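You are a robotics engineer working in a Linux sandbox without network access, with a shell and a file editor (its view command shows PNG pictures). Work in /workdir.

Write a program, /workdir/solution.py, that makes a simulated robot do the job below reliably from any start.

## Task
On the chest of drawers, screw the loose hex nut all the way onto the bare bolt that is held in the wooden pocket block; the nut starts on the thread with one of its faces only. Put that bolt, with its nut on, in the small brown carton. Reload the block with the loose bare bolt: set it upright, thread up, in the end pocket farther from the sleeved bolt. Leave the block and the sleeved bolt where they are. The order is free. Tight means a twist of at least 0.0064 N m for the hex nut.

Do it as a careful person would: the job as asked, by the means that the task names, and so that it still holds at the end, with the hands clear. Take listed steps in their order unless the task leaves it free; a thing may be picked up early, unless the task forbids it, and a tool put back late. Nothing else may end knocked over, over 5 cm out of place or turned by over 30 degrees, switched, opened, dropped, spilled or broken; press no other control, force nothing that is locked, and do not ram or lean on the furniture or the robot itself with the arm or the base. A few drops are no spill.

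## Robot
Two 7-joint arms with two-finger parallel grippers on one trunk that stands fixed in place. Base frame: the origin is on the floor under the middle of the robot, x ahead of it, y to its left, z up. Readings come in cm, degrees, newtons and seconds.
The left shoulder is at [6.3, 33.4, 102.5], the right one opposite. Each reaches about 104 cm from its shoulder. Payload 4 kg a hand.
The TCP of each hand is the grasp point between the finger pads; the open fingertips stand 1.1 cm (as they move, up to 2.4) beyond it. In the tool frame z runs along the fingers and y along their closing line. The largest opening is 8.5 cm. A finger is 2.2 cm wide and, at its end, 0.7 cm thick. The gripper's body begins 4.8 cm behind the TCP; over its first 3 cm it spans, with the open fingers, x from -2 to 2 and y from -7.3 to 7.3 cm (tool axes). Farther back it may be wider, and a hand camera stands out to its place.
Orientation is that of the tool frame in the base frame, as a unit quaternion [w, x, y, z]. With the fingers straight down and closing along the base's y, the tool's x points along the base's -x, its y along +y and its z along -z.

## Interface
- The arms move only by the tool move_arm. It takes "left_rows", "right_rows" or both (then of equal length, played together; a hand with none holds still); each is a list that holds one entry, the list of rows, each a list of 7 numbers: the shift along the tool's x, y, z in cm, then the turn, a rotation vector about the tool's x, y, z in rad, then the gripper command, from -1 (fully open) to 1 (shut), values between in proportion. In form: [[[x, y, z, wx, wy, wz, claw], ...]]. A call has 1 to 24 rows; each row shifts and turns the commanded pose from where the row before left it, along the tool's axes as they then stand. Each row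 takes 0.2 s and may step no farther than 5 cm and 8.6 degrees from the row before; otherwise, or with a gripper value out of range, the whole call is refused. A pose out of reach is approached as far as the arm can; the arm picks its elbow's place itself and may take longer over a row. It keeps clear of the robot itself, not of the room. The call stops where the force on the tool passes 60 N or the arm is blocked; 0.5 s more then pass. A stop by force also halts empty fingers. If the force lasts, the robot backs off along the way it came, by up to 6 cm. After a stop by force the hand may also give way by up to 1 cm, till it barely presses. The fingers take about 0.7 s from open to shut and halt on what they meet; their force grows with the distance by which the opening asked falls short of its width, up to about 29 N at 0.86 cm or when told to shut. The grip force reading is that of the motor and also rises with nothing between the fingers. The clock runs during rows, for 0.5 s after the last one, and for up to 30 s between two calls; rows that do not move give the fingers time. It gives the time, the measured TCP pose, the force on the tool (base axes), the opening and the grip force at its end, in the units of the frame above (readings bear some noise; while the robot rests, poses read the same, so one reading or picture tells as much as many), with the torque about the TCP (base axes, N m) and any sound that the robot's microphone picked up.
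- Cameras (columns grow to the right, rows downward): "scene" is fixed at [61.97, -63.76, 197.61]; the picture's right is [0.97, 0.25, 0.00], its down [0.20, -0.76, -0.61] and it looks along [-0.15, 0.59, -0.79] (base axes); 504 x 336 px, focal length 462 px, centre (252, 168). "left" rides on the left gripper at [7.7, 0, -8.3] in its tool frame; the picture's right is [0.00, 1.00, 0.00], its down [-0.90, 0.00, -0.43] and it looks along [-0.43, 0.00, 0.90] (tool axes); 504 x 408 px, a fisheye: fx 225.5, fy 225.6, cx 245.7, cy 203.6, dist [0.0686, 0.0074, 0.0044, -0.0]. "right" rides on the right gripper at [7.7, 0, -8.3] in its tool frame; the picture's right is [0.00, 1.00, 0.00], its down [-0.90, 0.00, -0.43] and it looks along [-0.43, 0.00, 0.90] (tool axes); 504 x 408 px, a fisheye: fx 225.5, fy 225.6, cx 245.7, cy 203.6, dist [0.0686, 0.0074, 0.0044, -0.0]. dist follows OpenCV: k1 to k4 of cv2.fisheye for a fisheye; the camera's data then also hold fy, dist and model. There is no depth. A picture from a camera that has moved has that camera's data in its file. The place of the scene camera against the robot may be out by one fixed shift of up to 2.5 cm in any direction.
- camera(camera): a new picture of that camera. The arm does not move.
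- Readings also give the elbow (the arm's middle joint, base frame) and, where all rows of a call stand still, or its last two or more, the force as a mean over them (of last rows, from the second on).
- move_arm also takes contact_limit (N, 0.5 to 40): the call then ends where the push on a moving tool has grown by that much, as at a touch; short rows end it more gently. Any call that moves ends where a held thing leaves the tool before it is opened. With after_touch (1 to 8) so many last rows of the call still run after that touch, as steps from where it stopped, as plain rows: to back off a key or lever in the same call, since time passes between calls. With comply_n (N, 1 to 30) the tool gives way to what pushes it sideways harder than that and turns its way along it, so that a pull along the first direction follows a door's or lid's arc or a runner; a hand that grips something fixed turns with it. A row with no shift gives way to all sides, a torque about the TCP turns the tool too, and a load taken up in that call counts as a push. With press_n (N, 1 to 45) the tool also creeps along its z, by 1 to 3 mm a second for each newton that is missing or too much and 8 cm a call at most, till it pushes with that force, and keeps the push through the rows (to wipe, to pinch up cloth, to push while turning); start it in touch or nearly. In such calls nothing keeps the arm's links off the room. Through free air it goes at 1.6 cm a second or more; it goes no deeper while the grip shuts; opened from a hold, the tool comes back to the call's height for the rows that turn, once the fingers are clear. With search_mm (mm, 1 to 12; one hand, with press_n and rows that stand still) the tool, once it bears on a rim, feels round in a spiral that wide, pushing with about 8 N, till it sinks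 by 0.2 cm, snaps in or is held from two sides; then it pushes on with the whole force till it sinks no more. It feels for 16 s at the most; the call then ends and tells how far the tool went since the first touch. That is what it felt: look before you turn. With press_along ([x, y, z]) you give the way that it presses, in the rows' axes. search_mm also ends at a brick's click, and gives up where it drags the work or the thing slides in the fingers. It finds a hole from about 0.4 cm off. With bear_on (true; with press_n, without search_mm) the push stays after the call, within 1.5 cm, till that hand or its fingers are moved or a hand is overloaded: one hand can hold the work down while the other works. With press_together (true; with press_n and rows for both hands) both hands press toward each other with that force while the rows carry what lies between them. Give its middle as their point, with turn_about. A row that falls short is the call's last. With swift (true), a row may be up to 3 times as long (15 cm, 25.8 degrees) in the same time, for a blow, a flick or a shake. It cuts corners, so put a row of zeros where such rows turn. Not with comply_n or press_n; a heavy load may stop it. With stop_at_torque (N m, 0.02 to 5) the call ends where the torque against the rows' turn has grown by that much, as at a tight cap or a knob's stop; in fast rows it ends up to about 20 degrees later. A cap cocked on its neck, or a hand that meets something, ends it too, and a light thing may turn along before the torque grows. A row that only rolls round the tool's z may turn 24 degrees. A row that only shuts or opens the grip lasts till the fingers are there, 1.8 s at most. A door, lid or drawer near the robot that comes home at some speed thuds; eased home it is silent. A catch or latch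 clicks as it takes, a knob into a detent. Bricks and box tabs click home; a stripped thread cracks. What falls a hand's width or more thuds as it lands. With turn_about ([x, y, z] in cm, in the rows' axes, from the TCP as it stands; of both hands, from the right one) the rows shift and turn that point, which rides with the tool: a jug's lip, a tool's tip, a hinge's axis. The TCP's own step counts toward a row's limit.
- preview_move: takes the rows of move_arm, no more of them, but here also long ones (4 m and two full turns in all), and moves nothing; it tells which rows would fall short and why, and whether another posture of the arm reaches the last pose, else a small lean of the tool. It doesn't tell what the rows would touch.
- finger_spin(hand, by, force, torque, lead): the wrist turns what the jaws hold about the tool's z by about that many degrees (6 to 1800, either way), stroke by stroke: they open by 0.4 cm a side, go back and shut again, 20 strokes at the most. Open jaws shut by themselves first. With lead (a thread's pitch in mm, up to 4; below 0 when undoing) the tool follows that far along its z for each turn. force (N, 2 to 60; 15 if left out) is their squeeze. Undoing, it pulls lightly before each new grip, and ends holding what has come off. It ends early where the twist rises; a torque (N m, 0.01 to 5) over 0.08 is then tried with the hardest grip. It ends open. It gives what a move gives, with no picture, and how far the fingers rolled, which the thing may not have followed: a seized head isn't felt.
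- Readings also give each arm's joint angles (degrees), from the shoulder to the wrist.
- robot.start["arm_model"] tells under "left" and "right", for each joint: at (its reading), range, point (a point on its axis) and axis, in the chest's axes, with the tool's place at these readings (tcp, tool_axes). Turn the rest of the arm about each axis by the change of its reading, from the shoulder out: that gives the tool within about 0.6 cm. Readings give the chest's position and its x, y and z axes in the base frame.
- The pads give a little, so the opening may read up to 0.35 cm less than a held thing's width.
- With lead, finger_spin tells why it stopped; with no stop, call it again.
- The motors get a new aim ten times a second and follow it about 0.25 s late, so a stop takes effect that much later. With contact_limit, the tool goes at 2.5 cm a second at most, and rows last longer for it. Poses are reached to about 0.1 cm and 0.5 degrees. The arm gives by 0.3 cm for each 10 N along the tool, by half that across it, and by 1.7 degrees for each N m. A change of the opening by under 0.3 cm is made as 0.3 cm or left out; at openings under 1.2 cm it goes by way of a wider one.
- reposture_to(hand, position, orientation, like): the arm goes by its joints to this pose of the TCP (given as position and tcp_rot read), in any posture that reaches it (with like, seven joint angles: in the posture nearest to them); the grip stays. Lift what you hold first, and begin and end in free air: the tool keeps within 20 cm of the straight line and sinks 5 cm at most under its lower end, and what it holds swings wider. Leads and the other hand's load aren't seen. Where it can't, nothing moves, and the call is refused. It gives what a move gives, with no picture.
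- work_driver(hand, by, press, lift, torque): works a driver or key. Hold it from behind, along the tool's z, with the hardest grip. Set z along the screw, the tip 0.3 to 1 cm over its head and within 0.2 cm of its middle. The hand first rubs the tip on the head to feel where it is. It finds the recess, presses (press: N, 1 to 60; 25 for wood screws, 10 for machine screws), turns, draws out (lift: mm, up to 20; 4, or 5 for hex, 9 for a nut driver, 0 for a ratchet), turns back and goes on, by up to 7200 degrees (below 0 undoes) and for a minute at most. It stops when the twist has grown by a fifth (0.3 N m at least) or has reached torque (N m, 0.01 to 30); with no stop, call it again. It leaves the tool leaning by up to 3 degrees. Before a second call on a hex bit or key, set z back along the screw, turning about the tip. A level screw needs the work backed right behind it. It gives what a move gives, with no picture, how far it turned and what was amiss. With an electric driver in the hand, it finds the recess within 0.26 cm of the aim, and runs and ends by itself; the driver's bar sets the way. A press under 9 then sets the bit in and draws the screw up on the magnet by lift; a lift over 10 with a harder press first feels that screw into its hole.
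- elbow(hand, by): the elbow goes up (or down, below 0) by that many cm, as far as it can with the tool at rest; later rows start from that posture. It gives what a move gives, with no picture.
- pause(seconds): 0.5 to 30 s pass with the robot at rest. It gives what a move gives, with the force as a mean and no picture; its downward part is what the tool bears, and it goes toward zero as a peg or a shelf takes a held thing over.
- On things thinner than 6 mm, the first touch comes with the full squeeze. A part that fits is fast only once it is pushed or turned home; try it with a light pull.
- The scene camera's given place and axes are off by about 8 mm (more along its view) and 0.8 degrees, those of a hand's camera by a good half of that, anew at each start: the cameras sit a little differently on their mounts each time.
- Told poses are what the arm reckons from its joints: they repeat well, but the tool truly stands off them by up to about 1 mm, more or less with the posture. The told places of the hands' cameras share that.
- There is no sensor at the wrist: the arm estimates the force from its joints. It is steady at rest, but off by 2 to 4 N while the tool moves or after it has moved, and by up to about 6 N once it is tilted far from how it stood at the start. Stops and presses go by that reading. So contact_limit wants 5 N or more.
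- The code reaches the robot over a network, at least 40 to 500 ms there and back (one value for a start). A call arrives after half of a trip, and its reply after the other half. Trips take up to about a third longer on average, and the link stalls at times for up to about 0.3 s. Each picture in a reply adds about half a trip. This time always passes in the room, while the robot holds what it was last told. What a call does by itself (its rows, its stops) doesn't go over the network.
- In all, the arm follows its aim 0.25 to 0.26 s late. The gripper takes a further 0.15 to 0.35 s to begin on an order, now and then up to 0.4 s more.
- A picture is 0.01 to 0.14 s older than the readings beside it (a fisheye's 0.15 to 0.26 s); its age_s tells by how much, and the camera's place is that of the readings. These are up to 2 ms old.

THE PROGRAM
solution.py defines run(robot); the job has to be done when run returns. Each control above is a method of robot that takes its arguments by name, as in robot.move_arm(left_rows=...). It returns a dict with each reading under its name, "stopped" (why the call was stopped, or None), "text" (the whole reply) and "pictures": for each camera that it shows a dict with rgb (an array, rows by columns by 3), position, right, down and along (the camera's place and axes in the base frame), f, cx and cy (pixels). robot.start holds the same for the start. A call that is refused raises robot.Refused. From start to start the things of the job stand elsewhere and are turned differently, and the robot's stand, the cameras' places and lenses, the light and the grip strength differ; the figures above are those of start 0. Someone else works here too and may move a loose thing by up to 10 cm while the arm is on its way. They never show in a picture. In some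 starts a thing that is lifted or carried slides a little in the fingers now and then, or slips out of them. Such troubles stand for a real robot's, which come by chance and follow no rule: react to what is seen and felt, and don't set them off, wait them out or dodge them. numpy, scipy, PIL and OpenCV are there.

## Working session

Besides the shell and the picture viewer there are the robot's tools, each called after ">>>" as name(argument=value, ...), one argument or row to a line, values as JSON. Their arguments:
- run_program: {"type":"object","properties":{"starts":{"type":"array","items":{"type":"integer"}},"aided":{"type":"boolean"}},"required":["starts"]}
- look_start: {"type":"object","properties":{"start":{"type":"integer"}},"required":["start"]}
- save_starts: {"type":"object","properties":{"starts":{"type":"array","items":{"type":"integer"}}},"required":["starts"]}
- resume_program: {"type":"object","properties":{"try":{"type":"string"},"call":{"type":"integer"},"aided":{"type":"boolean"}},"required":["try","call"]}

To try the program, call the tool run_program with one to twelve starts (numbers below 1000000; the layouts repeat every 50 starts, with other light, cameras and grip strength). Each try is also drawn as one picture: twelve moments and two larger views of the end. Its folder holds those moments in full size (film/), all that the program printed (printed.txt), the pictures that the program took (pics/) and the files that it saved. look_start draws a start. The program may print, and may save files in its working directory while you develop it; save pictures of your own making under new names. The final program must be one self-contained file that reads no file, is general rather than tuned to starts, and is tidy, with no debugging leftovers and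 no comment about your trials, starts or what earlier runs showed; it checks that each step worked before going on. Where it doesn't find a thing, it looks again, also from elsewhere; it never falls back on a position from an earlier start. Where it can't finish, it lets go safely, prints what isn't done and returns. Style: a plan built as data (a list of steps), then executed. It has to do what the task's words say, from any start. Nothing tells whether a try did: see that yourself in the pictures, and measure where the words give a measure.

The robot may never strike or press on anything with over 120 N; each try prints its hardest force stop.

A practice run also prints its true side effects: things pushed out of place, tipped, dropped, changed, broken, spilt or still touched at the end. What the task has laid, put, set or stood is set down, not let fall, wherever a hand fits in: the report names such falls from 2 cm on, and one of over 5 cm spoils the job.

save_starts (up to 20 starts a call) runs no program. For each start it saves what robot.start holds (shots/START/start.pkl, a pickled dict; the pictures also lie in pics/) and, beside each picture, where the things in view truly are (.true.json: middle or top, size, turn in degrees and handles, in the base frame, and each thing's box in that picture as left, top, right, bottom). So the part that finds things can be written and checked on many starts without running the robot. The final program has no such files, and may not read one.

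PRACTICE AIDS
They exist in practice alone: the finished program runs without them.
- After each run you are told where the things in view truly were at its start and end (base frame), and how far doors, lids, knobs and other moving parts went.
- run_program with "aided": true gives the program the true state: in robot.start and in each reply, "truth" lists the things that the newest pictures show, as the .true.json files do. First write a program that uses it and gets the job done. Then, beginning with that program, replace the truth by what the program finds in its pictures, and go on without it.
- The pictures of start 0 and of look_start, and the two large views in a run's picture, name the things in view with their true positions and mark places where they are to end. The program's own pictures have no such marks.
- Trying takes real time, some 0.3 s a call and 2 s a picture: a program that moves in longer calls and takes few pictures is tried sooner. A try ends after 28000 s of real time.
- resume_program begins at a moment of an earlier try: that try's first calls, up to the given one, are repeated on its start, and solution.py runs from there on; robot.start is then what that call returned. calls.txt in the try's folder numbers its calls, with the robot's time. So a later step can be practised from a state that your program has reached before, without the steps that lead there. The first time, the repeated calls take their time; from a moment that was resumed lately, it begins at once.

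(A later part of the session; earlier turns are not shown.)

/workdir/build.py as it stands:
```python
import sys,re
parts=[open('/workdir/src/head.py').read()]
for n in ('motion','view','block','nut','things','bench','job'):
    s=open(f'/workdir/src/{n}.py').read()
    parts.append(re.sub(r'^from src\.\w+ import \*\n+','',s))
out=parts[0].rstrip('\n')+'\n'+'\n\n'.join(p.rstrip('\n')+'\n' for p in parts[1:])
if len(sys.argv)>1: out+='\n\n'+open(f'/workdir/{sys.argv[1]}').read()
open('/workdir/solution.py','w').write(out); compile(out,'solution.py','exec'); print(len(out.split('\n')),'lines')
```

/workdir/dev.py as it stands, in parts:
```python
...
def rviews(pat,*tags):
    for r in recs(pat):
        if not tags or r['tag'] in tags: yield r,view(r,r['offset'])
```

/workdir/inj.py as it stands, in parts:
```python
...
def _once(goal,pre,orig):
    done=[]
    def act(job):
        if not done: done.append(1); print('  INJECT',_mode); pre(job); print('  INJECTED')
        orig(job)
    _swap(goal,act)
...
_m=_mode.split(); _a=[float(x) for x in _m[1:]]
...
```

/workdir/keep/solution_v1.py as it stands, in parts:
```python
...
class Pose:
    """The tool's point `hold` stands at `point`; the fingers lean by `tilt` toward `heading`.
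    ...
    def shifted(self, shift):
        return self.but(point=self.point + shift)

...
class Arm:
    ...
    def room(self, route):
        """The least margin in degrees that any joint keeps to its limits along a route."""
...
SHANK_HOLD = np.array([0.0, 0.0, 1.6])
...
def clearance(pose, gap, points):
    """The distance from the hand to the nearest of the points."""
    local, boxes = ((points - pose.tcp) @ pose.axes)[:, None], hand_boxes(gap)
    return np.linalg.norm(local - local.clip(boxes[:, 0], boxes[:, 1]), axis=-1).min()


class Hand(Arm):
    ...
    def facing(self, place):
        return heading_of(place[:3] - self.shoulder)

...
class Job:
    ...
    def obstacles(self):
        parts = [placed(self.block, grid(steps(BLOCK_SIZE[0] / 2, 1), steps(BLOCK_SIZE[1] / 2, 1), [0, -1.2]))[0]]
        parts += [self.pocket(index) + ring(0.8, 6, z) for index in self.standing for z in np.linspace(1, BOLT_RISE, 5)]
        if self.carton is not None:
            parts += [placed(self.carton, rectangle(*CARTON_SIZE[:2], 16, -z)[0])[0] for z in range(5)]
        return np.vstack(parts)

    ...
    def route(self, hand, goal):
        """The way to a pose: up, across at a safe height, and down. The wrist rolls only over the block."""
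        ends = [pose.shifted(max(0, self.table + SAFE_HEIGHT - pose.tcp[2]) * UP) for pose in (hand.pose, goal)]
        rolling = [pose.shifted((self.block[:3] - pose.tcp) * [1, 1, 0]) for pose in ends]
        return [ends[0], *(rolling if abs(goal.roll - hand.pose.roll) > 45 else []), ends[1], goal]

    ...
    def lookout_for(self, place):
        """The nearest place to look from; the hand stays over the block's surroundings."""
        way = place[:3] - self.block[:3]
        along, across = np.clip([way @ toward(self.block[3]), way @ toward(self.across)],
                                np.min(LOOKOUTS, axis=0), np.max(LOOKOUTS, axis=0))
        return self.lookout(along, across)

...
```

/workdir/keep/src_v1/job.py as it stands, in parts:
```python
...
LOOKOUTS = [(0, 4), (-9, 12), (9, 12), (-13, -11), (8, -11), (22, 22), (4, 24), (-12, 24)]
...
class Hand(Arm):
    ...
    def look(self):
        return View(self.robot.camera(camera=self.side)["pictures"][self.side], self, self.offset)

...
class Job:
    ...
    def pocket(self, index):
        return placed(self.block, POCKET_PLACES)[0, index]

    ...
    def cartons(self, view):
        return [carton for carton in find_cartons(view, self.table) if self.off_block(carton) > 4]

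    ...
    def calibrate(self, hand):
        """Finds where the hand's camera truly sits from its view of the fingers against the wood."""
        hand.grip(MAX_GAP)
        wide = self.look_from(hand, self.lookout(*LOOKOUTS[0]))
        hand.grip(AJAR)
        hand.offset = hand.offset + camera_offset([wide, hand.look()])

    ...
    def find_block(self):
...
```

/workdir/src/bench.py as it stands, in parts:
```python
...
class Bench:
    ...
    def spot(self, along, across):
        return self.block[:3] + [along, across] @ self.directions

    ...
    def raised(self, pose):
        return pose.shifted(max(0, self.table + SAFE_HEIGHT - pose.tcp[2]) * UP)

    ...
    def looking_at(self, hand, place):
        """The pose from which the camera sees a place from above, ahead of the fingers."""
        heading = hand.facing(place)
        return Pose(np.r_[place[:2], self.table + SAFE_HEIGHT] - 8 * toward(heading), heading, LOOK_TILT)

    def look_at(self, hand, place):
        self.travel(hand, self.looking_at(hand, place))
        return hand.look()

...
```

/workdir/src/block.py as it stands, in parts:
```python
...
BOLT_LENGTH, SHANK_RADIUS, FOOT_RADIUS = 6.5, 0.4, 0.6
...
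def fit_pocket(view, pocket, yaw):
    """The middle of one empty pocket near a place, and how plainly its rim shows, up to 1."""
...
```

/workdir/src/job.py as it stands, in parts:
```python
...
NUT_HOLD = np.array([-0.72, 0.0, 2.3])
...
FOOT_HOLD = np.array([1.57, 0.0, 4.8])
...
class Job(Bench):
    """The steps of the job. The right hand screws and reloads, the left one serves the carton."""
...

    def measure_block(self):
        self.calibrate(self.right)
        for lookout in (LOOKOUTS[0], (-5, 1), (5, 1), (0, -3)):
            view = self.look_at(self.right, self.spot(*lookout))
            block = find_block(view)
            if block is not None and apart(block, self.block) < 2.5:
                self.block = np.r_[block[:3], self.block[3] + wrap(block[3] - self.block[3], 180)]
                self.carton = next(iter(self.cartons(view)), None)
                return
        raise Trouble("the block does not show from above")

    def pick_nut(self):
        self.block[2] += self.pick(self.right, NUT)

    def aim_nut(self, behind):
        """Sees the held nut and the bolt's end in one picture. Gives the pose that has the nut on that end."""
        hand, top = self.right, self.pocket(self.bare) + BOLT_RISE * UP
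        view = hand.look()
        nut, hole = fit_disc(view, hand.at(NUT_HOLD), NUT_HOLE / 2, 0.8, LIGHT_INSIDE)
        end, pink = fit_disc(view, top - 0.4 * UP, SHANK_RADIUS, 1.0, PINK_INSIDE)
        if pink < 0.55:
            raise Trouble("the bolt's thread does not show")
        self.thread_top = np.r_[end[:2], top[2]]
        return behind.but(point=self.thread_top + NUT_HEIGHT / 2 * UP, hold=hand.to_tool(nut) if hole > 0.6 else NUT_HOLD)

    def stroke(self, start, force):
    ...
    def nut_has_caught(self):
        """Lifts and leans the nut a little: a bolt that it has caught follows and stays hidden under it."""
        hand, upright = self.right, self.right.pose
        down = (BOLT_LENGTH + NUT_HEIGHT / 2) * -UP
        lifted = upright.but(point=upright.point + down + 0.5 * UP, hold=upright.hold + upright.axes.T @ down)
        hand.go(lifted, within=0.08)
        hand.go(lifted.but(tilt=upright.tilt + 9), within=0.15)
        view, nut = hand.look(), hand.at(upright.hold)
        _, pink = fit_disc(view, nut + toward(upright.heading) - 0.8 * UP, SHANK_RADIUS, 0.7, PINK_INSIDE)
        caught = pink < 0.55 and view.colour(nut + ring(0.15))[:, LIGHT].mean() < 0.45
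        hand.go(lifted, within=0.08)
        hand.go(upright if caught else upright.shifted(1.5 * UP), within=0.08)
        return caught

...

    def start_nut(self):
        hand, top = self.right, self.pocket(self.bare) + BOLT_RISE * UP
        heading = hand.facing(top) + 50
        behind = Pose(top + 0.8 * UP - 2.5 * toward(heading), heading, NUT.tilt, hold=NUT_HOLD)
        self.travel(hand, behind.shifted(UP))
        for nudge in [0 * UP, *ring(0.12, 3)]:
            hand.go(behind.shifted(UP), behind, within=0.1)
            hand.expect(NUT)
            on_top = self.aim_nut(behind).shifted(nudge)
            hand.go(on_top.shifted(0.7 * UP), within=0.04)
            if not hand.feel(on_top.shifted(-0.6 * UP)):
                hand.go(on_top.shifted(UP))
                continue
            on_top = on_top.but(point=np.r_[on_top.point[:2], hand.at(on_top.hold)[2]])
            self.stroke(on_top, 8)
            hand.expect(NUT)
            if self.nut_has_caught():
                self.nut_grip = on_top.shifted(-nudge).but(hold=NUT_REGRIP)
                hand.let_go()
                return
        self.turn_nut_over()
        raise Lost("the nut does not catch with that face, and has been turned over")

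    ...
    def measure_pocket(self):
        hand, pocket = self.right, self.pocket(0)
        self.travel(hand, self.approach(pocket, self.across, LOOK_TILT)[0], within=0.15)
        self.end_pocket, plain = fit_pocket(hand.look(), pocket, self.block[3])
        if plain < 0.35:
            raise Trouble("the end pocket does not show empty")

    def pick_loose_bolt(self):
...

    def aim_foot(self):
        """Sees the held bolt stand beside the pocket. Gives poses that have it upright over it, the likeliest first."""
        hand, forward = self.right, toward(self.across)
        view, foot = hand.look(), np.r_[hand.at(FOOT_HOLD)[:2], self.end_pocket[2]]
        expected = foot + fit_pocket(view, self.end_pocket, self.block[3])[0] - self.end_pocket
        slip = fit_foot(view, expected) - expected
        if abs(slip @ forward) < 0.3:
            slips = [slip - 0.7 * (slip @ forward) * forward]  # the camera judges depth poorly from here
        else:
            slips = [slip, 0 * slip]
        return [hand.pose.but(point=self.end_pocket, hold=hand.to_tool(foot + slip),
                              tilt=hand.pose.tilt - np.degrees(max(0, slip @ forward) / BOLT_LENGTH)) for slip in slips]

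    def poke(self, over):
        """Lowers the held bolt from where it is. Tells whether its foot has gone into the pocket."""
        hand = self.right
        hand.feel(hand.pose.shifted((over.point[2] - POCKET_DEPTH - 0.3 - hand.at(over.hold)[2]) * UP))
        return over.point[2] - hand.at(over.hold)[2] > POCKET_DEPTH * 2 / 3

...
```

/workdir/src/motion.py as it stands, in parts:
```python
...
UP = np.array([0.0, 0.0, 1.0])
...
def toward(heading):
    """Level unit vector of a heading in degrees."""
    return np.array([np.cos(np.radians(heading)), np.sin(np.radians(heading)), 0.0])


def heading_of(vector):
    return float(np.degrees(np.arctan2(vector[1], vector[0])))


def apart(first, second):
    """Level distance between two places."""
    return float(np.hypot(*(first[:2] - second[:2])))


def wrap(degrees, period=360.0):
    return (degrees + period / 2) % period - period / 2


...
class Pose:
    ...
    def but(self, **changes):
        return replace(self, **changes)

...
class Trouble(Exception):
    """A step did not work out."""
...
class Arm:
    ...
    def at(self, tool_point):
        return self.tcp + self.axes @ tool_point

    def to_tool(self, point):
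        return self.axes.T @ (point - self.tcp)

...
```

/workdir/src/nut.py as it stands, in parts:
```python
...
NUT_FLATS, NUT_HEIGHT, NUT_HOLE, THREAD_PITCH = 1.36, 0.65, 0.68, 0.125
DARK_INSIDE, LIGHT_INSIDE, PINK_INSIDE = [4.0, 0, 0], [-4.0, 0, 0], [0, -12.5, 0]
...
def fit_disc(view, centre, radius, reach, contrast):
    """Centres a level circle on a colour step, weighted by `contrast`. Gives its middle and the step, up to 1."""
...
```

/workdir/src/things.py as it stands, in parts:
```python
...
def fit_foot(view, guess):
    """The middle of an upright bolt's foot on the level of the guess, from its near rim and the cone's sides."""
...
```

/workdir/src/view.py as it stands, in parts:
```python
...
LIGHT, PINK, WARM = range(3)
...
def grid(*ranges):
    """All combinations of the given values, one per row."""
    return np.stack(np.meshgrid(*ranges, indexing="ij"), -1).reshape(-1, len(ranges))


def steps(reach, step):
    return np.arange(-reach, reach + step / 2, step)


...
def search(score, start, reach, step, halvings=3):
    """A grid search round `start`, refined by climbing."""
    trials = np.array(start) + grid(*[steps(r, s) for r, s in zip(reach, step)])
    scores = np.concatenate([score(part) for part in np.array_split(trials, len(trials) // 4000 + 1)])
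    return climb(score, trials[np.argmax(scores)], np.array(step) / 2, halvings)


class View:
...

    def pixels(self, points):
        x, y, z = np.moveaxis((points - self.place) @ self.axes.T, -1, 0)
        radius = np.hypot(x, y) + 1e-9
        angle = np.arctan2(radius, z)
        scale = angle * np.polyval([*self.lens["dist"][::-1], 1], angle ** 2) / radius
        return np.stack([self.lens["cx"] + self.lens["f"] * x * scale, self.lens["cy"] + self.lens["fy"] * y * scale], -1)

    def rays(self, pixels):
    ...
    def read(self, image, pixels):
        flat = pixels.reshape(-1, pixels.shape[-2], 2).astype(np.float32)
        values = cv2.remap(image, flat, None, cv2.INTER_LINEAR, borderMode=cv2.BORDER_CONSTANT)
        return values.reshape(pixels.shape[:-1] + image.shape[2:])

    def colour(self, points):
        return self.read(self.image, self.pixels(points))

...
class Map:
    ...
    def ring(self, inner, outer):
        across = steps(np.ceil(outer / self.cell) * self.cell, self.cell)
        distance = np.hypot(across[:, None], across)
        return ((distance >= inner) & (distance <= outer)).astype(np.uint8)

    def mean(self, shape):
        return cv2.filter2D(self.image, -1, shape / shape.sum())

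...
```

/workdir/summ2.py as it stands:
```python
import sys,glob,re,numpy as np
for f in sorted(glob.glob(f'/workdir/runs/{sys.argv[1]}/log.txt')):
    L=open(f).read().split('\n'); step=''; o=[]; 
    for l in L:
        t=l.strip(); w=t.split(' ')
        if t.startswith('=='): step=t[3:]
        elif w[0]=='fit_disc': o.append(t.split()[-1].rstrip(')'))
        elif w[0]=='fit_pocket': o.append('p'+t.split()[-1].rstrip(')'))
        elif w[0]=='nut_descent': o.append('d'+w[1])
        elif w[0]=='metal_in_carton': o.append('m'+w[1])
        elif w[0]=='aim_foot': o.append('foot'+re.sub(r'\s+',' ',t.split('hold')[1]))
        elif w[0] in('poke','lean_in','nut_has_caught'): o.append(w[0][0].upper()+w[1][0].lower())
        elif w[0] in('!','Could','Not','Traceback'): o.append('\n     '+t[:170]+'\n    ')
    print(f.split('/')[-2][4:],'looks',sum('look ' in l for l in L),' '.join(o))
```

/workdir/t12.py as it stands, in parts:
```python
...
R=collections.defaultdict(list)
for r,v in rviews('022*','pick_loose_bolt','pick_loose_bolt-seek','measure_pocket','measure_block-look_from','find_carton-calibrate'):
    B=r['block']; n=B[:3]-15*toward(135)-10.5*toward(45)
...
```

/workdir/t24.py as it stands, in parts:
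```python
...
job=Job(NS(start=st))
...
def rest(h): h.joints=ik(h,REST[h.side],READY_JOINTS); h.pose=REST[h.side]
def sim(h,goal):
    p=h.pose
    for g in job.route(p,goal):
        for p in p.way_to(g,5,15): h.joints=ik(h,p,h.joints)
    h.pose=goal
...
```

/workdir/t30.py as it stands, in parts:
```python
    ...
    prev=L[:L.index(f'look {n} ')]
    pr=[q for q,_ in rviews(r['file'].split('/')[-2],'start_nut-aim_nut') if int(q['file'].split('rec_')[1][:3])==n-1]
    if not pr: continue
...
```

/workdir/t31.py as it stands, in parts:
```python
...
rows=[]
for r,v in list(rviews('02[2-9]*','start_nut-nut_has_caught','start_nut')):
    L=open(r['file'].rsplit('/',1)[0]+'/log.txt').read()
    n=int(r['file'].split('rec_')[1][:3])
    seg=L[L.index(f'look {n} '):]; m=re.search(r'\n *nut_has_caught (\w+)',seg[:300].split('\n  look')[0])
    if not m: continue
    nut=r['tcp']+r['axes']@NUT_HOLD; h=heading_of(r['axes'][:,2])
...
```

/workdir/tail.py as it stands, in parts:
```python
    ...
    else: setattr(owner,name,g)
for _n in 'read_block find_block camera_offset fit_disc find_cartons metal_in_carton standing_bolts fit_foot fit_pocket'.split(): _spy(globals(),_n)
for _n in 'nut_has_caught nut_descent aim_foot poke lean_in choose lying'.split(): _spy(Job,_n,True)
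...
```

```bash
cd /workdir && cp -r src keep/src_027 && python - <<'E'
def sub(f,old,new):
    s=open(f).read(); assert s.count(old)==1,(f,old,s.count(old)); open(f,'w').write(s.replace(old,new))
open('src/nut.py','a').write('''

def uncovered(view, nut, heading):
    """The area of thread that shows beyond a held nut, and of wood that shows through its hole."""
    square = grid(steps(0.8, 0.05), steps(0.8, 0.05), [0])
    beyond = view.colour(nut + toward(heading) - 0.8 * UP + square)
    hole = view.colour(nut + square[np.linalg.norm(square, axis=1) < NUT_HOLE / 2])
    return (np.sum(beyond[:, PINK] > 0.06) + np.sum((hole[:, LIGHT] > 0.6) & (hole[:, WARM] > -0.03))) * 0.05 ** 2
''')
J='src/job.py'
sub(J,'''        view, nut = hand.look(), hand.at(upright.hold)
        _, pink = fit_disc(view, nut + toward(upright.heading) - 0.8 * UP, SHANK_RADIUS, 0.7, PINK_INSIDE)
        caught = pink < 0.55 and view.colour(nut + ring(0.15))[:, LIGHT].mean() < 0.45
''','''        caught = uncovered(hand.look(), hand.at(upright.hold), upright.heading) < 0.18
''')
s=open(J).read()
a=s.index('    def aim_foot(self):'); b=s.index('    def poke(self, over):')
s=s[:a]+'''    def aim_foot(self):
        """Sees the held bolt stand beside the pocket. Gives poses that have it upright over it, the likeliest first."""
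        hand, forward = self.right, toward(self.across)
        view, foot = hand.look(), np.r_[hand.at(FOOT_HOLD)[:2], self.end_pocket[2]]
        expected = foot + fit_pocket(view, self.end_pocket, self.block[3])[0] - self.end_pocket
        slip = fit_foot(view, expected) - expected
        depth = slip @ forward
        guesses = [0.3 * depth] if abs(depth) < 0.3 else [0, depth]  # the camera judges depth poorly from here
        return [hand.pose.but(point=self.end_pocket, hold=hand.to_tool(foot + slip + (guess - depth) * forward),
                              tilt=hand.pose.tilt - np.degrees(max(0, guess) / BOLT_LENGTH)) for guess in guesses]

'''+s[b:]
a=s.index('    def measure_block(self):'); b=s.index('    def pick_nut(self):')
s=s[:a]+'''    def locate_block(self):
        """Finds the block from above, keeping its known height. Gives the picture and the height seen."""
        for lookout in (LOOKOUTS[0], (-5, 1), (5, 1), (0, -3)):
            view = self.look_at(self.right, self.spot(*lookout))
            seen = find_block(view)
            if seen is not None:
                self.block = np.r_[seen[:2], self.block[2], self.block[3] + wrap(seen[3] - self.block[3], 180)]
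                return view, seen[2]
        raise Trouble("the block does not show from above")

    def measure_block(self):
        self.calibrate(self.right)
        view, self.block[2] = self.locate_block()
        self.carton = next(iter(self.cartons(view)), None)

'''+s[b:]
open(J,'w').write(s)
sub(J,'''        if pink < 0.55:
            raise Trouble("the bolt's thread does not show")
''','''        if pink < 0.55:
            self.locate_block()
            raise Trouble("the bolt's thread does not show")
''')
sub(J,'''        if plain < 0.35:
            raise Trouble("the end''','''        if plain < 0.35:
            self.locate_block()
            raise Trouble("the end''')
sub(J,'''        return behind.but(point=self.thread_top + NUT_HEIGHT / 2 * UP, hold=hand.to_tool(nut) if hole > 0.6 else NUT_HOLD)
''','''        hold = hand.to_tool(nut) if hole > 0.6 else NUT_HOLD
        return behind.but(point=self.thread_top + NUT_HEIGHT / 2 * UP, hold=hold)
''')
sub('src/view.py','''        return np.stack([self.lens["cx"] + self.lens["f"] * x * scale, self.lens["cy"] + self.lens["fy"] * y * scale], -1)
''','''        return np.stack([lens["cx"] + lens["f"] * x * scale, lens["cy"] + lens["fy"] * y * scale], -1)
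''')
sub('src/view.py','''    def pixels(self, points):
        x, y, z''','''    def pixels(self, points):
        lens = self.lens
        x, y, z''')
sub('src/view.py','''np.polyval([*self.lens["dist"][::-1], 1]''','''np.polyval([*lens["dist"][::-1], 1]''')
sub('tail.py','fit_foot fit_pocket','fit_foot fit_pocket uncovered')
sub('summ2.py',"        elif w[0]=='nut_descent'","        elif w[0]=='uncovered': o.append('u'+w[1])\n        elif w[0]=='nut_descent'")
E
cat > t32.py <<'E'
from dev import *
from src.job import *
import re,sys
np.set_printoptions(precision=2,suppress=True,linewidth=200)
out={'T':[],'F':[]}
R=list(rviews('02[2-9]*','start_nut-nut_has_caught','start_nut','start_nut-aim_nut'))
for (q,vq),(r,v) in zip(R,R[1:]):
    L=open(r['file'].rsplit('/',1)[0]+'/log.txt').read()
    n=int(r['file'].split('rec_')[1][:3])
    seg=L[L.index(f'look {n} '):]; m=re.search(r'\n *nut_has_caught (\w+)',seg[:300].split('\n  look')[0])
    if not m: continue
    nut,hole=fit_disc(vq,q['tcp']+q['axes']@NUT_HOLD,NUT_HOLE/2,0.8,LIGHT_INSIDE)
    hold=q['axes'].T@(nut-q['tcp']) if hole>.6 else NUT_HOLD
    out['T' if '027_start464' in r['file'] else m.group(1)[0]].append(uncovered(v,r['tcp']+r['axes']@hold,heading_of(r['axes'][:,2])))
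for k in out: print(k,np.sort(out[k]))
# block search from above: how far from the survey pose, and false finds
for r,v in rviews('02[2-9]*','measure_block-look_at','measure_block-look_from'):
    b=find_block(v); 
    if b is None or apart(b,r['block'])>1.5: print(r['file'],b,r['block'])
E
python t32.py
```

```text
T [0.   0.   0.   0.   0.   0.   0.   0.   0.   0.   0.   0.   0.   0.   0.   0.   0.   0.   0.   0.   0.   0.   0.   0.   0.   0.   0.   0.   0.   0.   0.   0.   0.   0.   0.   0.   0.   0.01 0.01
 0.02 0.02 0.02 0.02 0.06]
F [0.34 0.37 0.37 0.4  0.45 0.48 0.5  0.56 0.6  0.6  0.65 0.74]
/workdir/runs/022_start211/rec_003_measure_block-look_from.pkl None [ 59.65  -5.37  96.89 135.47]
/workdir/runs/022_start212/rec_003_measure_block-look_from.pkl None [ 62.43  -1.74  96.73 135.45]
/workdir/runs/024_start320/rec_003_measure_block-look_at.pkl None [ 59.97  -5.62  97.09 134.8 ]
/workdir/runs/024_start323/rec_003_measure_block-look_at.pkl None [ 59.84  -5.38  97.83 135.5 ]
/workdir/runs/025_start370/rec_003_measure_block-look_at.pkl None [ 59.36  -5.28  97.22 134.47]
/workdir/runs/025_start375/rec_003_measure_block-look_at.pkl None [ 55.94  -8.62  97.97 134.94]
/workdir/runs/025_start382/rec_003_measure_block-look_at.pkl None [ 59.49  -5.44  97.39 135.22]
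/workdir/runs/026_start382/rec_003_measure_block-look_at.pkl None [ 59.52  -5.41  97.36 135.35]
/workdir/runs/026_start432/rec_003_measure_block-look_at.pkl None [ 59.5   -5.15  96.56 135.31]
/workdir/runs/027_start436/rec_003_measure_block-look_at.pkl None [ 59.82  -5.28  97.6  134.96]
/workdir/runs/027_start441/rec_003_measure_block-look_at.pkl None [ 56.91   5.1   96.59 135.19]
/workdir/runs/027_start446/rec_003_measure_block-look_at.pkl None [ 55.22  -1.58  97.72 135.41]
/workdir/runs/027_start482/rec_003_measure_block-look_at.pkl None [ 59.39  -5.35  98.21 135.28]
```

```bash
cd /workdir && cat inj.py mk.py
```

```text
# ---- practice only: mishaps caused on purpose
import os as _os
_start=int(_os.getcwd().split('start')[-1]); _rng=np.random.default_rng(_start); _mode=MODES[_start]
print('MODE',_mode)
def _short_screw(job):
    for d in (0,.04): job.turn_nut(d,8)
def _swap(goal,action):
    i=[s.goal for s in PLAN].index(goal); PLAN[i]=_timed(replace(PLAN[i],action=action))
def _once(goal,pre,orig):
    done=[]
    def act(job):
        if not done: done.append(1); print('  INJECT',_mode); pre(job); print('  INJECTED')
        orig(job)
    _swap(goal,act)
def _drop(hand,job,u,v,z):
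    p=hand.pose; job.travel(hand,p.but(point=np.r_[job.spot(u,v)[:2],job.table+z],heading=hand.facing(job.spot(u,v))+_rng.uniform(-20,20),hold=np.zeros(3)))
    hand.grip(2.0); hand.grip(0)
def _lay(job,kind,u,v,turn):
    h=job.right; t=job.seek(h,kind.name,partial(job.lying,kind)); g=job.choose(h,job.approaches(h,t,min(kind.period,180),[20,0],180))[-1]
    job.travel(h,g.shifted(3.2*UP)); job.pinch(h,g); job.set_down(h,job.approach(job.spot(u,v),g.heading+turn,g.tilt)[-1]); job.clear_hands()
if not _mode.startswith(('full','boltdrop')): _swap('screw the nut home',_short_screw)
_m=_mode.split(); _a=[float(x) for x in _m[1:]]
if _m[0]=='nutdrop': _once('start the nut on the bare bolt',lambda j:_drop(j.right,j,*_a),Job.start_nut)
if _m[0]=='flip': _once('start the nut on the bare bolt',lambda j:j.turn_nut_over(),Job.start_nut)
if _m[0]=='nutlay': _once('pick up the nut',lambda j:_lay(j,NUT,*_a),Job.pick_nut)
if _m[0]=='boltdrop': _once('lay the bolt in the carton',lambda j:_drop(j.left,j,*_a),Job.lay_bolt)
if _m[0]=='loosedrop': _once('stand the loose bolt in the end pocket',lambda j:_drop(j.right,j,*_a),Job.stand_bolt)
if _m[0]=='looselay': _once('pick up the loose bolt',lambda j:_lay(j,LOOSE_BOLT,*_a),Job.pick_loose_bolt)
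if _m[0] in('nutdrop','flip','nutlay'): del PLAN[5:-1]
if _m[0]=='boltdrop': del PLAN[8:-1]
import sys,subprocess
modes=eval(sys.argv[1])
open('/workdir/tail_i.py','w').write(open('/workdir/tail.py').read()+f'\nMODES={modes!r}\n'+open('/workdir/inj.py').read())
subprocess.run(['python','/workdir/build.py','tail_i.py']); print(list(modes))
```

```bash
cd /workdir && cat >> inj.py <<'E'
def _belief(j): j.block=j.block+[_a[0],_a[1],0,_a[2]]
if _m[0]=='belief':
    _once('start the nut on the bare bolt',_belief,Job.start_nut); _once('measure the empty end pocket',_belief,Job.measure_pocket)
E
python mk.py "{464:'full',432:'looselay -21 -9 -70',470:'belief 3 -2 5',414:'flip'}"
```

```text
1416 lines
[464, 432, 470, 414]
```

>>> run_program(
  starts=[464,432,470,414],
  aided=true,
)

```text
start 464: the program ran to its end; ended at 464 s after 206 calls; force stops 0; side effects: none; picture: runs/028_start464/film.png
truly, at the start (base frame, cm): cone bolt middle [68.2, -7.4, 99.4], turned 135.0 degrees; small carton middle [68.1, 20.2, 97.5], turned -8.0 degrees; cone bolt middle [62.5, -16.5, 95.5], turned -45.0 degrees; first pocket of the block top [68.2, -7.4, 96.2], turned 135.0 degrees; flat washer middle [57.6, 3.2, 102.1], turned -165.0 degrees; expansion sleeve middle [57.6, 3.2, 99.5], turned -165.0 degrees; pocket block middle [59.4, 1.4, 96.2], turned 135.0 degrees; hex nut middle [70.0, 5.0, 95.3], turned 45.0 degrees
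truly, at the end (base frame, cm): cone bolt middle [68.4, 20.0, 96.0], turned -103.0 degrees; small carton middle [68.1, 20.2, 97.5], turned -8.0 degrees; cone bolt middle [68.3, -7.5, 99.4], turned 91.0 degrees; first pocket of the block top [68.2, -7.6, 96.2], turned 135.0 degrees; flat washer middle [57.7, 3.1, 102.0], turned -165.0 degrees; hex nut middle [65.3, 20.3, 96.1], turned -95.0 degrees; expansion sleeve middle [57.7, 3.1, 99.5], turned -165.0 degrees; sleeved and washered bolt middle [57.7, 3.1, 99.4], turned -165.0 degrees; pocket block middle [59.4, 1.3, 96.2], turned 135.0 degrees
truly, parts that move: top chest drawer slides from 0 (shut) to 343 (open) mm: 0 at the start, 0 to 0 on the way, 0 at the end; desk fan speed dial turns from 0 (shut) to 120 (open) degrees: 0 at the start, 0 to 0 on the way, 0 at the end; desk fan vanes turns from 0 (shut) to 180 (open) degrees: 0 at the start, 0 to 0 on the way, 0 at the end; second chest drawer slides from 0 (shut) to 343 (open) mm: 0 at the start, 0 to 0 on the way, 0 at the end
MODE full
The job is done.

start 432: the program ran to its end; ended at 314 s after 151 calls; force stops 0; side effects: none; picture: runs/028_start432/film.png
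truly, at the start (base frame, cm): cone bolt middle [68.2, -14.5, 99.4], turned 135.0 degrees; small carton middle [66.2, 18.1, 97.5], turned -151.0 degrees; cone bolt middle [62.5, -23.6, 95.5], turned -45.0 degrees; first pocket of the block top [68.2, -14.5, 96.2], turned 135.0 degrees; flat washer middle [57.6, -3.9, 102.1], turned -165.0 degrees; expansion sleeve middle [57.6, -3.9, 99.5], turned -165.0 degrees; pocket block middle [59.4, -5.7, 96.2], turned 135.0 degrees; hex nut middle [70.0, -2.1, 95.3], turned 45.0 degrees
truly, at the end (base frame, cm): cone bolt middle [66.3, 18.0, 96.0], turned -54.0 degrees; small carton middle [66.2, 18.1, 97.5], turned -151.0 degrees; cone bolt middle [68.4, -14.6, 99.4], turned 88.0 degrees; first pocket of the block top [68.3, -14.5, 96.2], turned 135.0 degrees; hex nut middle [63.3, 16.4, 96.1], turned -62.0 degrees; flat washer middle [57.7, -3.9, 102.0], turned -165.0 degrees; expansion sleeve middle [57.7, -3.9, 99.5], turned -165.0 degrees; sleeved and washered bolt middle [57.7, -3.9, 99.4], turned -165.0 degrees; pocket block middle [59.5, -5.7, 96.2], turned 135.0 degrees
truly, parts that move: top chest drawer slides from 0 (shut) to 343 (open) mm: 0 at the start, 0 to 0 on the way, 0 at the end; desk fan speed dial turns from 0 (shut) to 120 (open) degrees: 0 at the start, 0 to 0 on the way, 0 at the end; desk fan vanes turns from 0 (shut) to 180 (open) degrees: 0 at the start, 0 to 0 on the way, 0 at the end; second chest drawer slides from 0 (shut) to 343 (open) mm: 0 at the start, 0 to 0 on the way, 0 at the end
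MODE looselay -21 -9 -70
The job is done.

start 470: the program ran to its end; ended at 187 s after 85 calls; force stops 0; side effects: none; picture: runs/028_start470/film.png
truly, at the start (base frame, cm): cone bolt middle [68.2, -14.5, 99.4], turned 135.0 degrees; small carton middle [64.0, 16.9, 97.5], turned 45.0 degrees; cone bolt middle [62.5, -23.6, 95.5], turned -45.0 degrees; first pocket of the block top [68.2, -14.5, 96.2], turned 135.0 degrees; flat washer middle [57.6, -3.9, 102.1], turned -165.0 degrees; expansion sleeve middle [57.6, -3.9, 99.5], turned -165.0 degrees; pocket block middle [59.4, -5.6, 96.2], turned 135.0 degrees; hex nut middle [70.0, -2.1, 95.3], turned 45.0 degrees
truly, at the end (base frame, cm): cone bolt middle [68.2, -14.5, 99.4], turned 121.0 degrees; small carton middle [64.0, 16.9, 97.5], turned 45.0 degrees; cone bolt middle [62.5, -23.6, 95.5], turned -45.0 degrees; first pocket of the block top [68.2, -14.5, 96.2], turned 135.0 degrees; flat washer middle [57.6, -3.9, 102.0], turned -165.0 degrees; expansion sleeve middle [57.6, -3.9, 99.5], turned -165.0 degrees; sleeved and washered bolt middle [57.6, -3.9, 99.4], turned -165.0 degrees; hex nut middle [68.2, -14.5, 102.8], turned 54.0 degrees; pocket block middle [59.4, -5.6, 96.2], turned 135.0 degrees
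truly, parts that move: top chest drawer slides from 0 (shut) to 343 (open) mm: 0 at the start, 0 to 0 on the way, 0 at the end; desk fan speed dial turns from 0 (shut) to 120 (open) degrees: 0 at the start, 0 to 0 on the way, 0 at the end; desk fan vanes turns from 0 (shut) to 180 (open) degrees: 0 at the start, 0 to 0 on the way, 0 at the end; second chest drawer slides from 0 (shut) to 343 (open) mm: 0 at the start, 0 to 0 on the way, 0 at the end
MODE belief 3 -2 5
Could not start the nut on the bare bolt: the bolt's thread does not show.
Could not lay the bolt in the carton: the left hand has no room there.
Could not lay the bolt in the carton: the left hand has no room there.
Could not lay the bolt in the carton: the left hand has no room there.
Could not lay the bolt in the carton: the left hand has no room there.
Could not lay the bolt in the carton: the left hand has no room there.
Not done: lay the bolt in the carton; measure the empty end pocket; pick up the loose bolt; stand the loose bolt in the end pocket; check that it stands upright

start 414: the program ran to its end; ended at 405 s after 198 calls; force stops 0; side effects: none; picture: runs/028_start414/film.png
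truly, at the start (base frame, cm): cone bolt middle [68.2, -7.4, 99.4], turned 135.0 degrees; small carton middle [68.1, 20.2, 97.5], turned -8.0 degrees; cone bolt middle [62.5, -16.5, 95.5], turned -45.0 degrees; first pocket of the block top [68.2, -7.4, 96.2], turned 135.0 degrees; flat washer middle [57.6, 3.2, 102.1], turned -165.0 degrees; expansion sleeve middle [57.6, 3.2, 99.5], turned -165.0 degrees; pocket block middle [59.4, 1.4, 96.2], turned 135.0 degrees; hex nut middle [70.0, 5.0, 95.3], turned 45.0 degrees
truly, at the end (base frame, cm): cone bolt middle [68.2, -7.5, 99.4], turned 119.0 degrees; small carton middle [68.1, 20.2, 97.5], turned -8.0 degrees; cone bolt middle [62.5, -16.5, 95.5], turned -45.0 degrees; first pocket of the block top [68.1, -7.5, 96.2], turned 135.0 degrees; flat washer middle [57.6, 3.1, 102.0], turned -165.0 degrees; expansion sleeve middle [57.6, 3.1, 99.5], turned -165.0 degrees; pocket block middle [59.3, 1.4, 96.2], turned 135.0 degrees
truly, parts that move: top chest drawer slides from 0 (shut) to 343 (open) mm: 0 at the start, 0 to 0 on the way, 0 at the end; desk fan speed dial turns from 0 (shut) to 120 (open) degrees: 0 at the start, 0 to 0 on the way, 0 at the end; desk fan vanes turns from 0 (shut) to 180 (open) degrees: 0 at the start, 0 to 0 on the way, 0 at the end; second chest drawer slides from 0 (shut) to 343 (open) mm: 0 at the start, 0 to 0 on the way, 0 at the end
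MODE flip
Could not start the nut on the bare bolt: the nut is not in the right hand.
Could not start the nut on the bare bolt: the nut does not catch with that face, and has been turned over.
The job is done.
```

```bash
cd /workdir; cut -c1-200 runs/028_start470/log.txt | sed -n '18,100p'; cat t24.py
```

```text
    lying ([ 69.97  -2.08  95.69 -13.06])
    feel True at=[69.75 -2.26 94.99] goal=[69.76 -2.3  94.14] F=[-1.4  0.4  1. ] gap=2.64
== start the nut on the bare bolt t=44.6 real=41 calls=17
  INJECT belief 3 -2 5
  INJECTED
   * hex nut -> [70.9, -17.8, 103.4] 66.0 0
  look 7 start_nut-aim_nut tcp=[ 70.69 -18.25 105.79] gap=1.41
    fit_disc ([ 70.92 -17.8  103.44] 0.95)
    fit_disc ([ 72.67 -15.48 102.29] 0.08)
   * hex nut -> [58.3, -7.7, 106.6] 26.0 0
  look 8 start_nut-aim_nut tcp=[ 57.82  -7.97 108.99] gap=1.41
    find_block [ 59.41  -5.58  97.47 135.15]
Could not start the nut on the bare bolt: the bolt's thread does not show.
== start the nut on the bare bolt t=59.1 real=60 calls=23
   * hex nut -> [67.3, -16.7, 103.4] 67.0 0
  look 9 start_nut-aim_nut tcp=[ 67.05 -17.12 105.81] gap=1.36
    fit_disc ([ 67.28 -16.64 103.46] 0.91)
    fit_disc ([ 68.21 -14.53 102.29] 0.81)
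    feel True at=[ 68.21 -14.56 102.94] goal=[ 68.21 -14.53 102.41] F=[ 0.1 -0.5  0.3] gap=1.36
   * B -> [67.9, -14.0, 100.1] 134.0 9
   * hex nut -> [67.5, -13.6, 103.4] -53.0 9
  look 10 start_nut-nut_has_caught tcp=[ 67.   -12.91 105.66] gap=1.36
    uncovered 0.00
    nut_has_caught True
== screw the nut home t=89.4 real=102 calls=37
== find the carton t=117.3 real=133 calls=47
   * B -> [68.2, -14.5, 99.4] 133.0 0
   * hex nut -> [68.2, -14.5, 102.8] 66.0 0
  look 11 find_carton-calibrate tcp=[ 55.47   1.6  108.97] gap=8.51
  look 12 find_carton-calibrate tcp=[ 55.46   1.59 108.94] gap=2.59
    camera_offset [-0.11 -0.05 -0.56]
  look 13 find_carton-seek tcp=[ 56.29  19.31 109.04] gap=2.59
    find_cartons ([64.04 16.77 99.99 47.  ] [64.07 16.8  99.99 46.5 ])
== take the bolt with its nut t=142.4 real=153 calls=55
    choose (P[ 68.21 -14.53  99.89] h-18 t57 r0 hold[0.  0.  1.6])
== lay the bolt in the carton t=155.8 real=165 calls=61
Could not lay the bolt in the carton: the left hand has no room there.
== lay the bolt in the carton t=164.3 real=175 calls=64
Could not lay the bolt in the carton: the left hand has no room there.
== lay the bolt in the carton t=164.3 real=175 calls=64
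Could not lay the bolt in the carton: the left hand has no room there.
== lay the bolt in the carton t=164.3 real=175 calls=64
Could not lay the bolt in the carton: the left hand has no room there.
== lay the bolt in the carton t=164.3 real=175 calls=64
Could not lay the bolt in the carton: the left hand has no room there.
    feel False at=[ 68.23 -14.54  99.84] goal=[ 68.21 -14.53  99.59] F=[1.6 1.4 2.1] gap=0.77
Not done: lay the bolt in the carton; measure the empty end pocket; pick up the loose bolt; stand the loose bolt in the end pocket; check that it stands upright
end t= 186.8
from dev import *
from src.job import *
np.set_printoptions(precision=1,suppress=True,linewidth=200)
st=pickle.load(open('shots/0/start.pkl','rb'))
job=Job(NS(start=st))
def ik(h,pose,q):
    q=np.array(q,float)
    for _ in range(200):
        tcp,axes,J=h.kinematics(q); e=np.r_[pose.tcp-tcp,turn_of(pose.axes@axes.T)]; e*=min(1,2/np.linalg.norm(e[:3]),.1/(1e-9+np.linalg.norm(e[3:])))
        q=q+np.degrees(np.linalg.pinv(J)@e)
    return q
def rest(h): h.joints=ik(h,REST[h.side],READY_JOINTS); h.pose=REST[h.side]
def sim(h,goal):
    p=h.pose
    for g in job.route(p,goal):
        for p in p.way_to(g,5,15): h.joints=ik(h,p,h.joints)
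    h.pose=goal
if __name__=='__main__':
  h=job.right; print(h.model['range'].T)
  job.block=np.array([59.4,1.4,97.4,135]); job.standing={3}; job.carton=np.array([61.8,27.2,100,47])
  for th in ([63,-12.36,95.5,27.5],[57.5,-8.7,95.5,43],[62.5,-16.5,95.5,45]):
    th=np.array(th); rest(h); sim(h,job.looking_at(h,job.lookout_for(th))); print(h.joints)
    for ap in job.approaches(h,th,360,[50],65):
        pts=job.obstacles(); hi=pts[pts[:,2]>ap[-1].point[2]+.1]
        print(th,[round(clearance(p,AJAR,hi),2) for p in ap],h.room(job.route(h.pose,ap[0])+ap[1:]))
        sim(h,ap[-1]); print(h.joints)
```

```bash
cd /workdir && sed -n 55,64p runs/028_start470/calls.txt | cut -c1-200; cat > t33.py <<'E'
from t24 import *
h=job.left; print(h.model['range'].T)
job.block=np.array([59.41,-5.58,97.4,135.15]); job.standing={3}; job.carton=np.array([64.04,16.77,99.99,47.])
shank=np.array([68.21,-14.53,99.89])
rest(h); print('rest',h.joints)
sim(h,job.looking_at(h,job.spot(*LOOKOUTS[0]))); sim(h,job.looking_at(h,job.lookout_for(job.carton)))
g=Pose(shank,h.facing(shank)+20,57,hold=SHANK_HOLD); sim(h,g); print('grasp',h.joints); sim(h,job.raised(g)); print('raised',h.joints)
straight=heading_of(job.carton); print(straight)
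for heading in (47,-43,20,0):
  for roll in (180,-180):
    place=np.r_[job.carton[:2],job.table+2.2]-0.3*toward(heading)
    low=Pose(place,heading,25,roll,SHANK_HOLD); ap=[low.shifted(11*UP),low]
    pts=job.obstacles(); hi=pts[pts[:,2]>ap[-1].point[2]+.1]
    print(heading,roll,[round(clearance(p,1.8,hi),2) for p in ap],h.room(job.route(h.pose,ap[0])+ap[1:]))
E
python t33.py; grep -A22 "def lay_bolt" keep/solution_v1.py
```

```text
55 115.5 s move_arm
56 117.3 s move_arm
57 118.3 s move_arm
58 119.8 s move_arm
59 120.9 s move_arm
60 125.8 s move_arm
61 133.3 s reposture_to
62 137.1 s move_arm
63 137.3 s camera
64 139.2 s move_arm
[[-175. -126. -175.    2. -175. -117. -175.]
 [ 175.  126.  175.  145.  175.  117.  175.]]
rest [ 18.8 -29.3  14.5 114.2  -7.8  56.8  23.3]
grasp [ 66.4  42.8  33.8  83.9  35.3   9.  -65.8]
raised [ 59.9  35.6  22.4  76.7  34.1  21.5 -56.2]
14.674399651393616
47 180 [np.float64(7.51), np.float64(0.55)] -1.0
47 -180 [np.float64(7.51), np.float64(0.55)] -1.0
-43 180 [np.float64(7.99), np.float64(0.88)] -1.0
-43 -180 [np.float64(7.99), np.float64(0.88)] 17.512320687602966
20 180 [np.float64(7.44), np.float64(0.03)] 27.68593640643624
20 -180 [np.float64(7.44), np.float64(0.03)] -1.0
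0 180 [np.float64(7.5), np.float64(0.06)] 28.967391370382927
0 -180 [np.float64(7.5), np.float64(0.06)] -1.0
    def lay_bolt(self):
        hand = self.left

        def approach(carton, heading, roll):
            heading += wrap(carton[3] - heading, 90)
            low = Pose(np.r_[carton[:2], self.table + 1.9] - 0.4 * toward(heading), heading, CARTON_TILT, roll, SHANK_HOLD)
            return [low.shifted(11 * UP), low.shifted(5.5 * UP), low]

        straight = heading_of(self.carton)
        rolls = [hand.pose.roll] if abs(hand.pose.roll) > 170 else [180, -180]
        high, _, _ = self.choose(hand, [approach(self.carton, straight, roll) for roll in rolls], 1.8)
        self.travel(hand, high)
        seen = [carton for carton in self.cartons(hand.look())
                if apart(carton, self.carton) < 1.2 and abs(wrap(carton[3] - self.carton[3], 180)) < 8]
        hand.expect(2 * SHANK_RADIUS, "bolt")
        if not seen:
            self.carton = self.seek(hand, "carton", self.cartons)
            raise Trouble("the carton is no longer where it was")
        _, above, low = approach(self.carton, high.heading, high.roll)
        hand.go(above)
        hand.feel(low, step=0.25)
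        if hand.pose.point[2] > low.point[2] + 0.8:
            raise Trouble("the hand does not get into the carton")/workdir/t24.py:9: RuntimeWarning: divide by zero encountered in scalar divide
  tcp,axes,J=h.kinematics(q); e=np.r_[pose.tcp-tcp,turn_of(pose.axes@axes.T)]; e*=min(1,2/np.linalg.norm(e[:3]),.1/(1e-9+np.linalg.norm(e[3:])))
```

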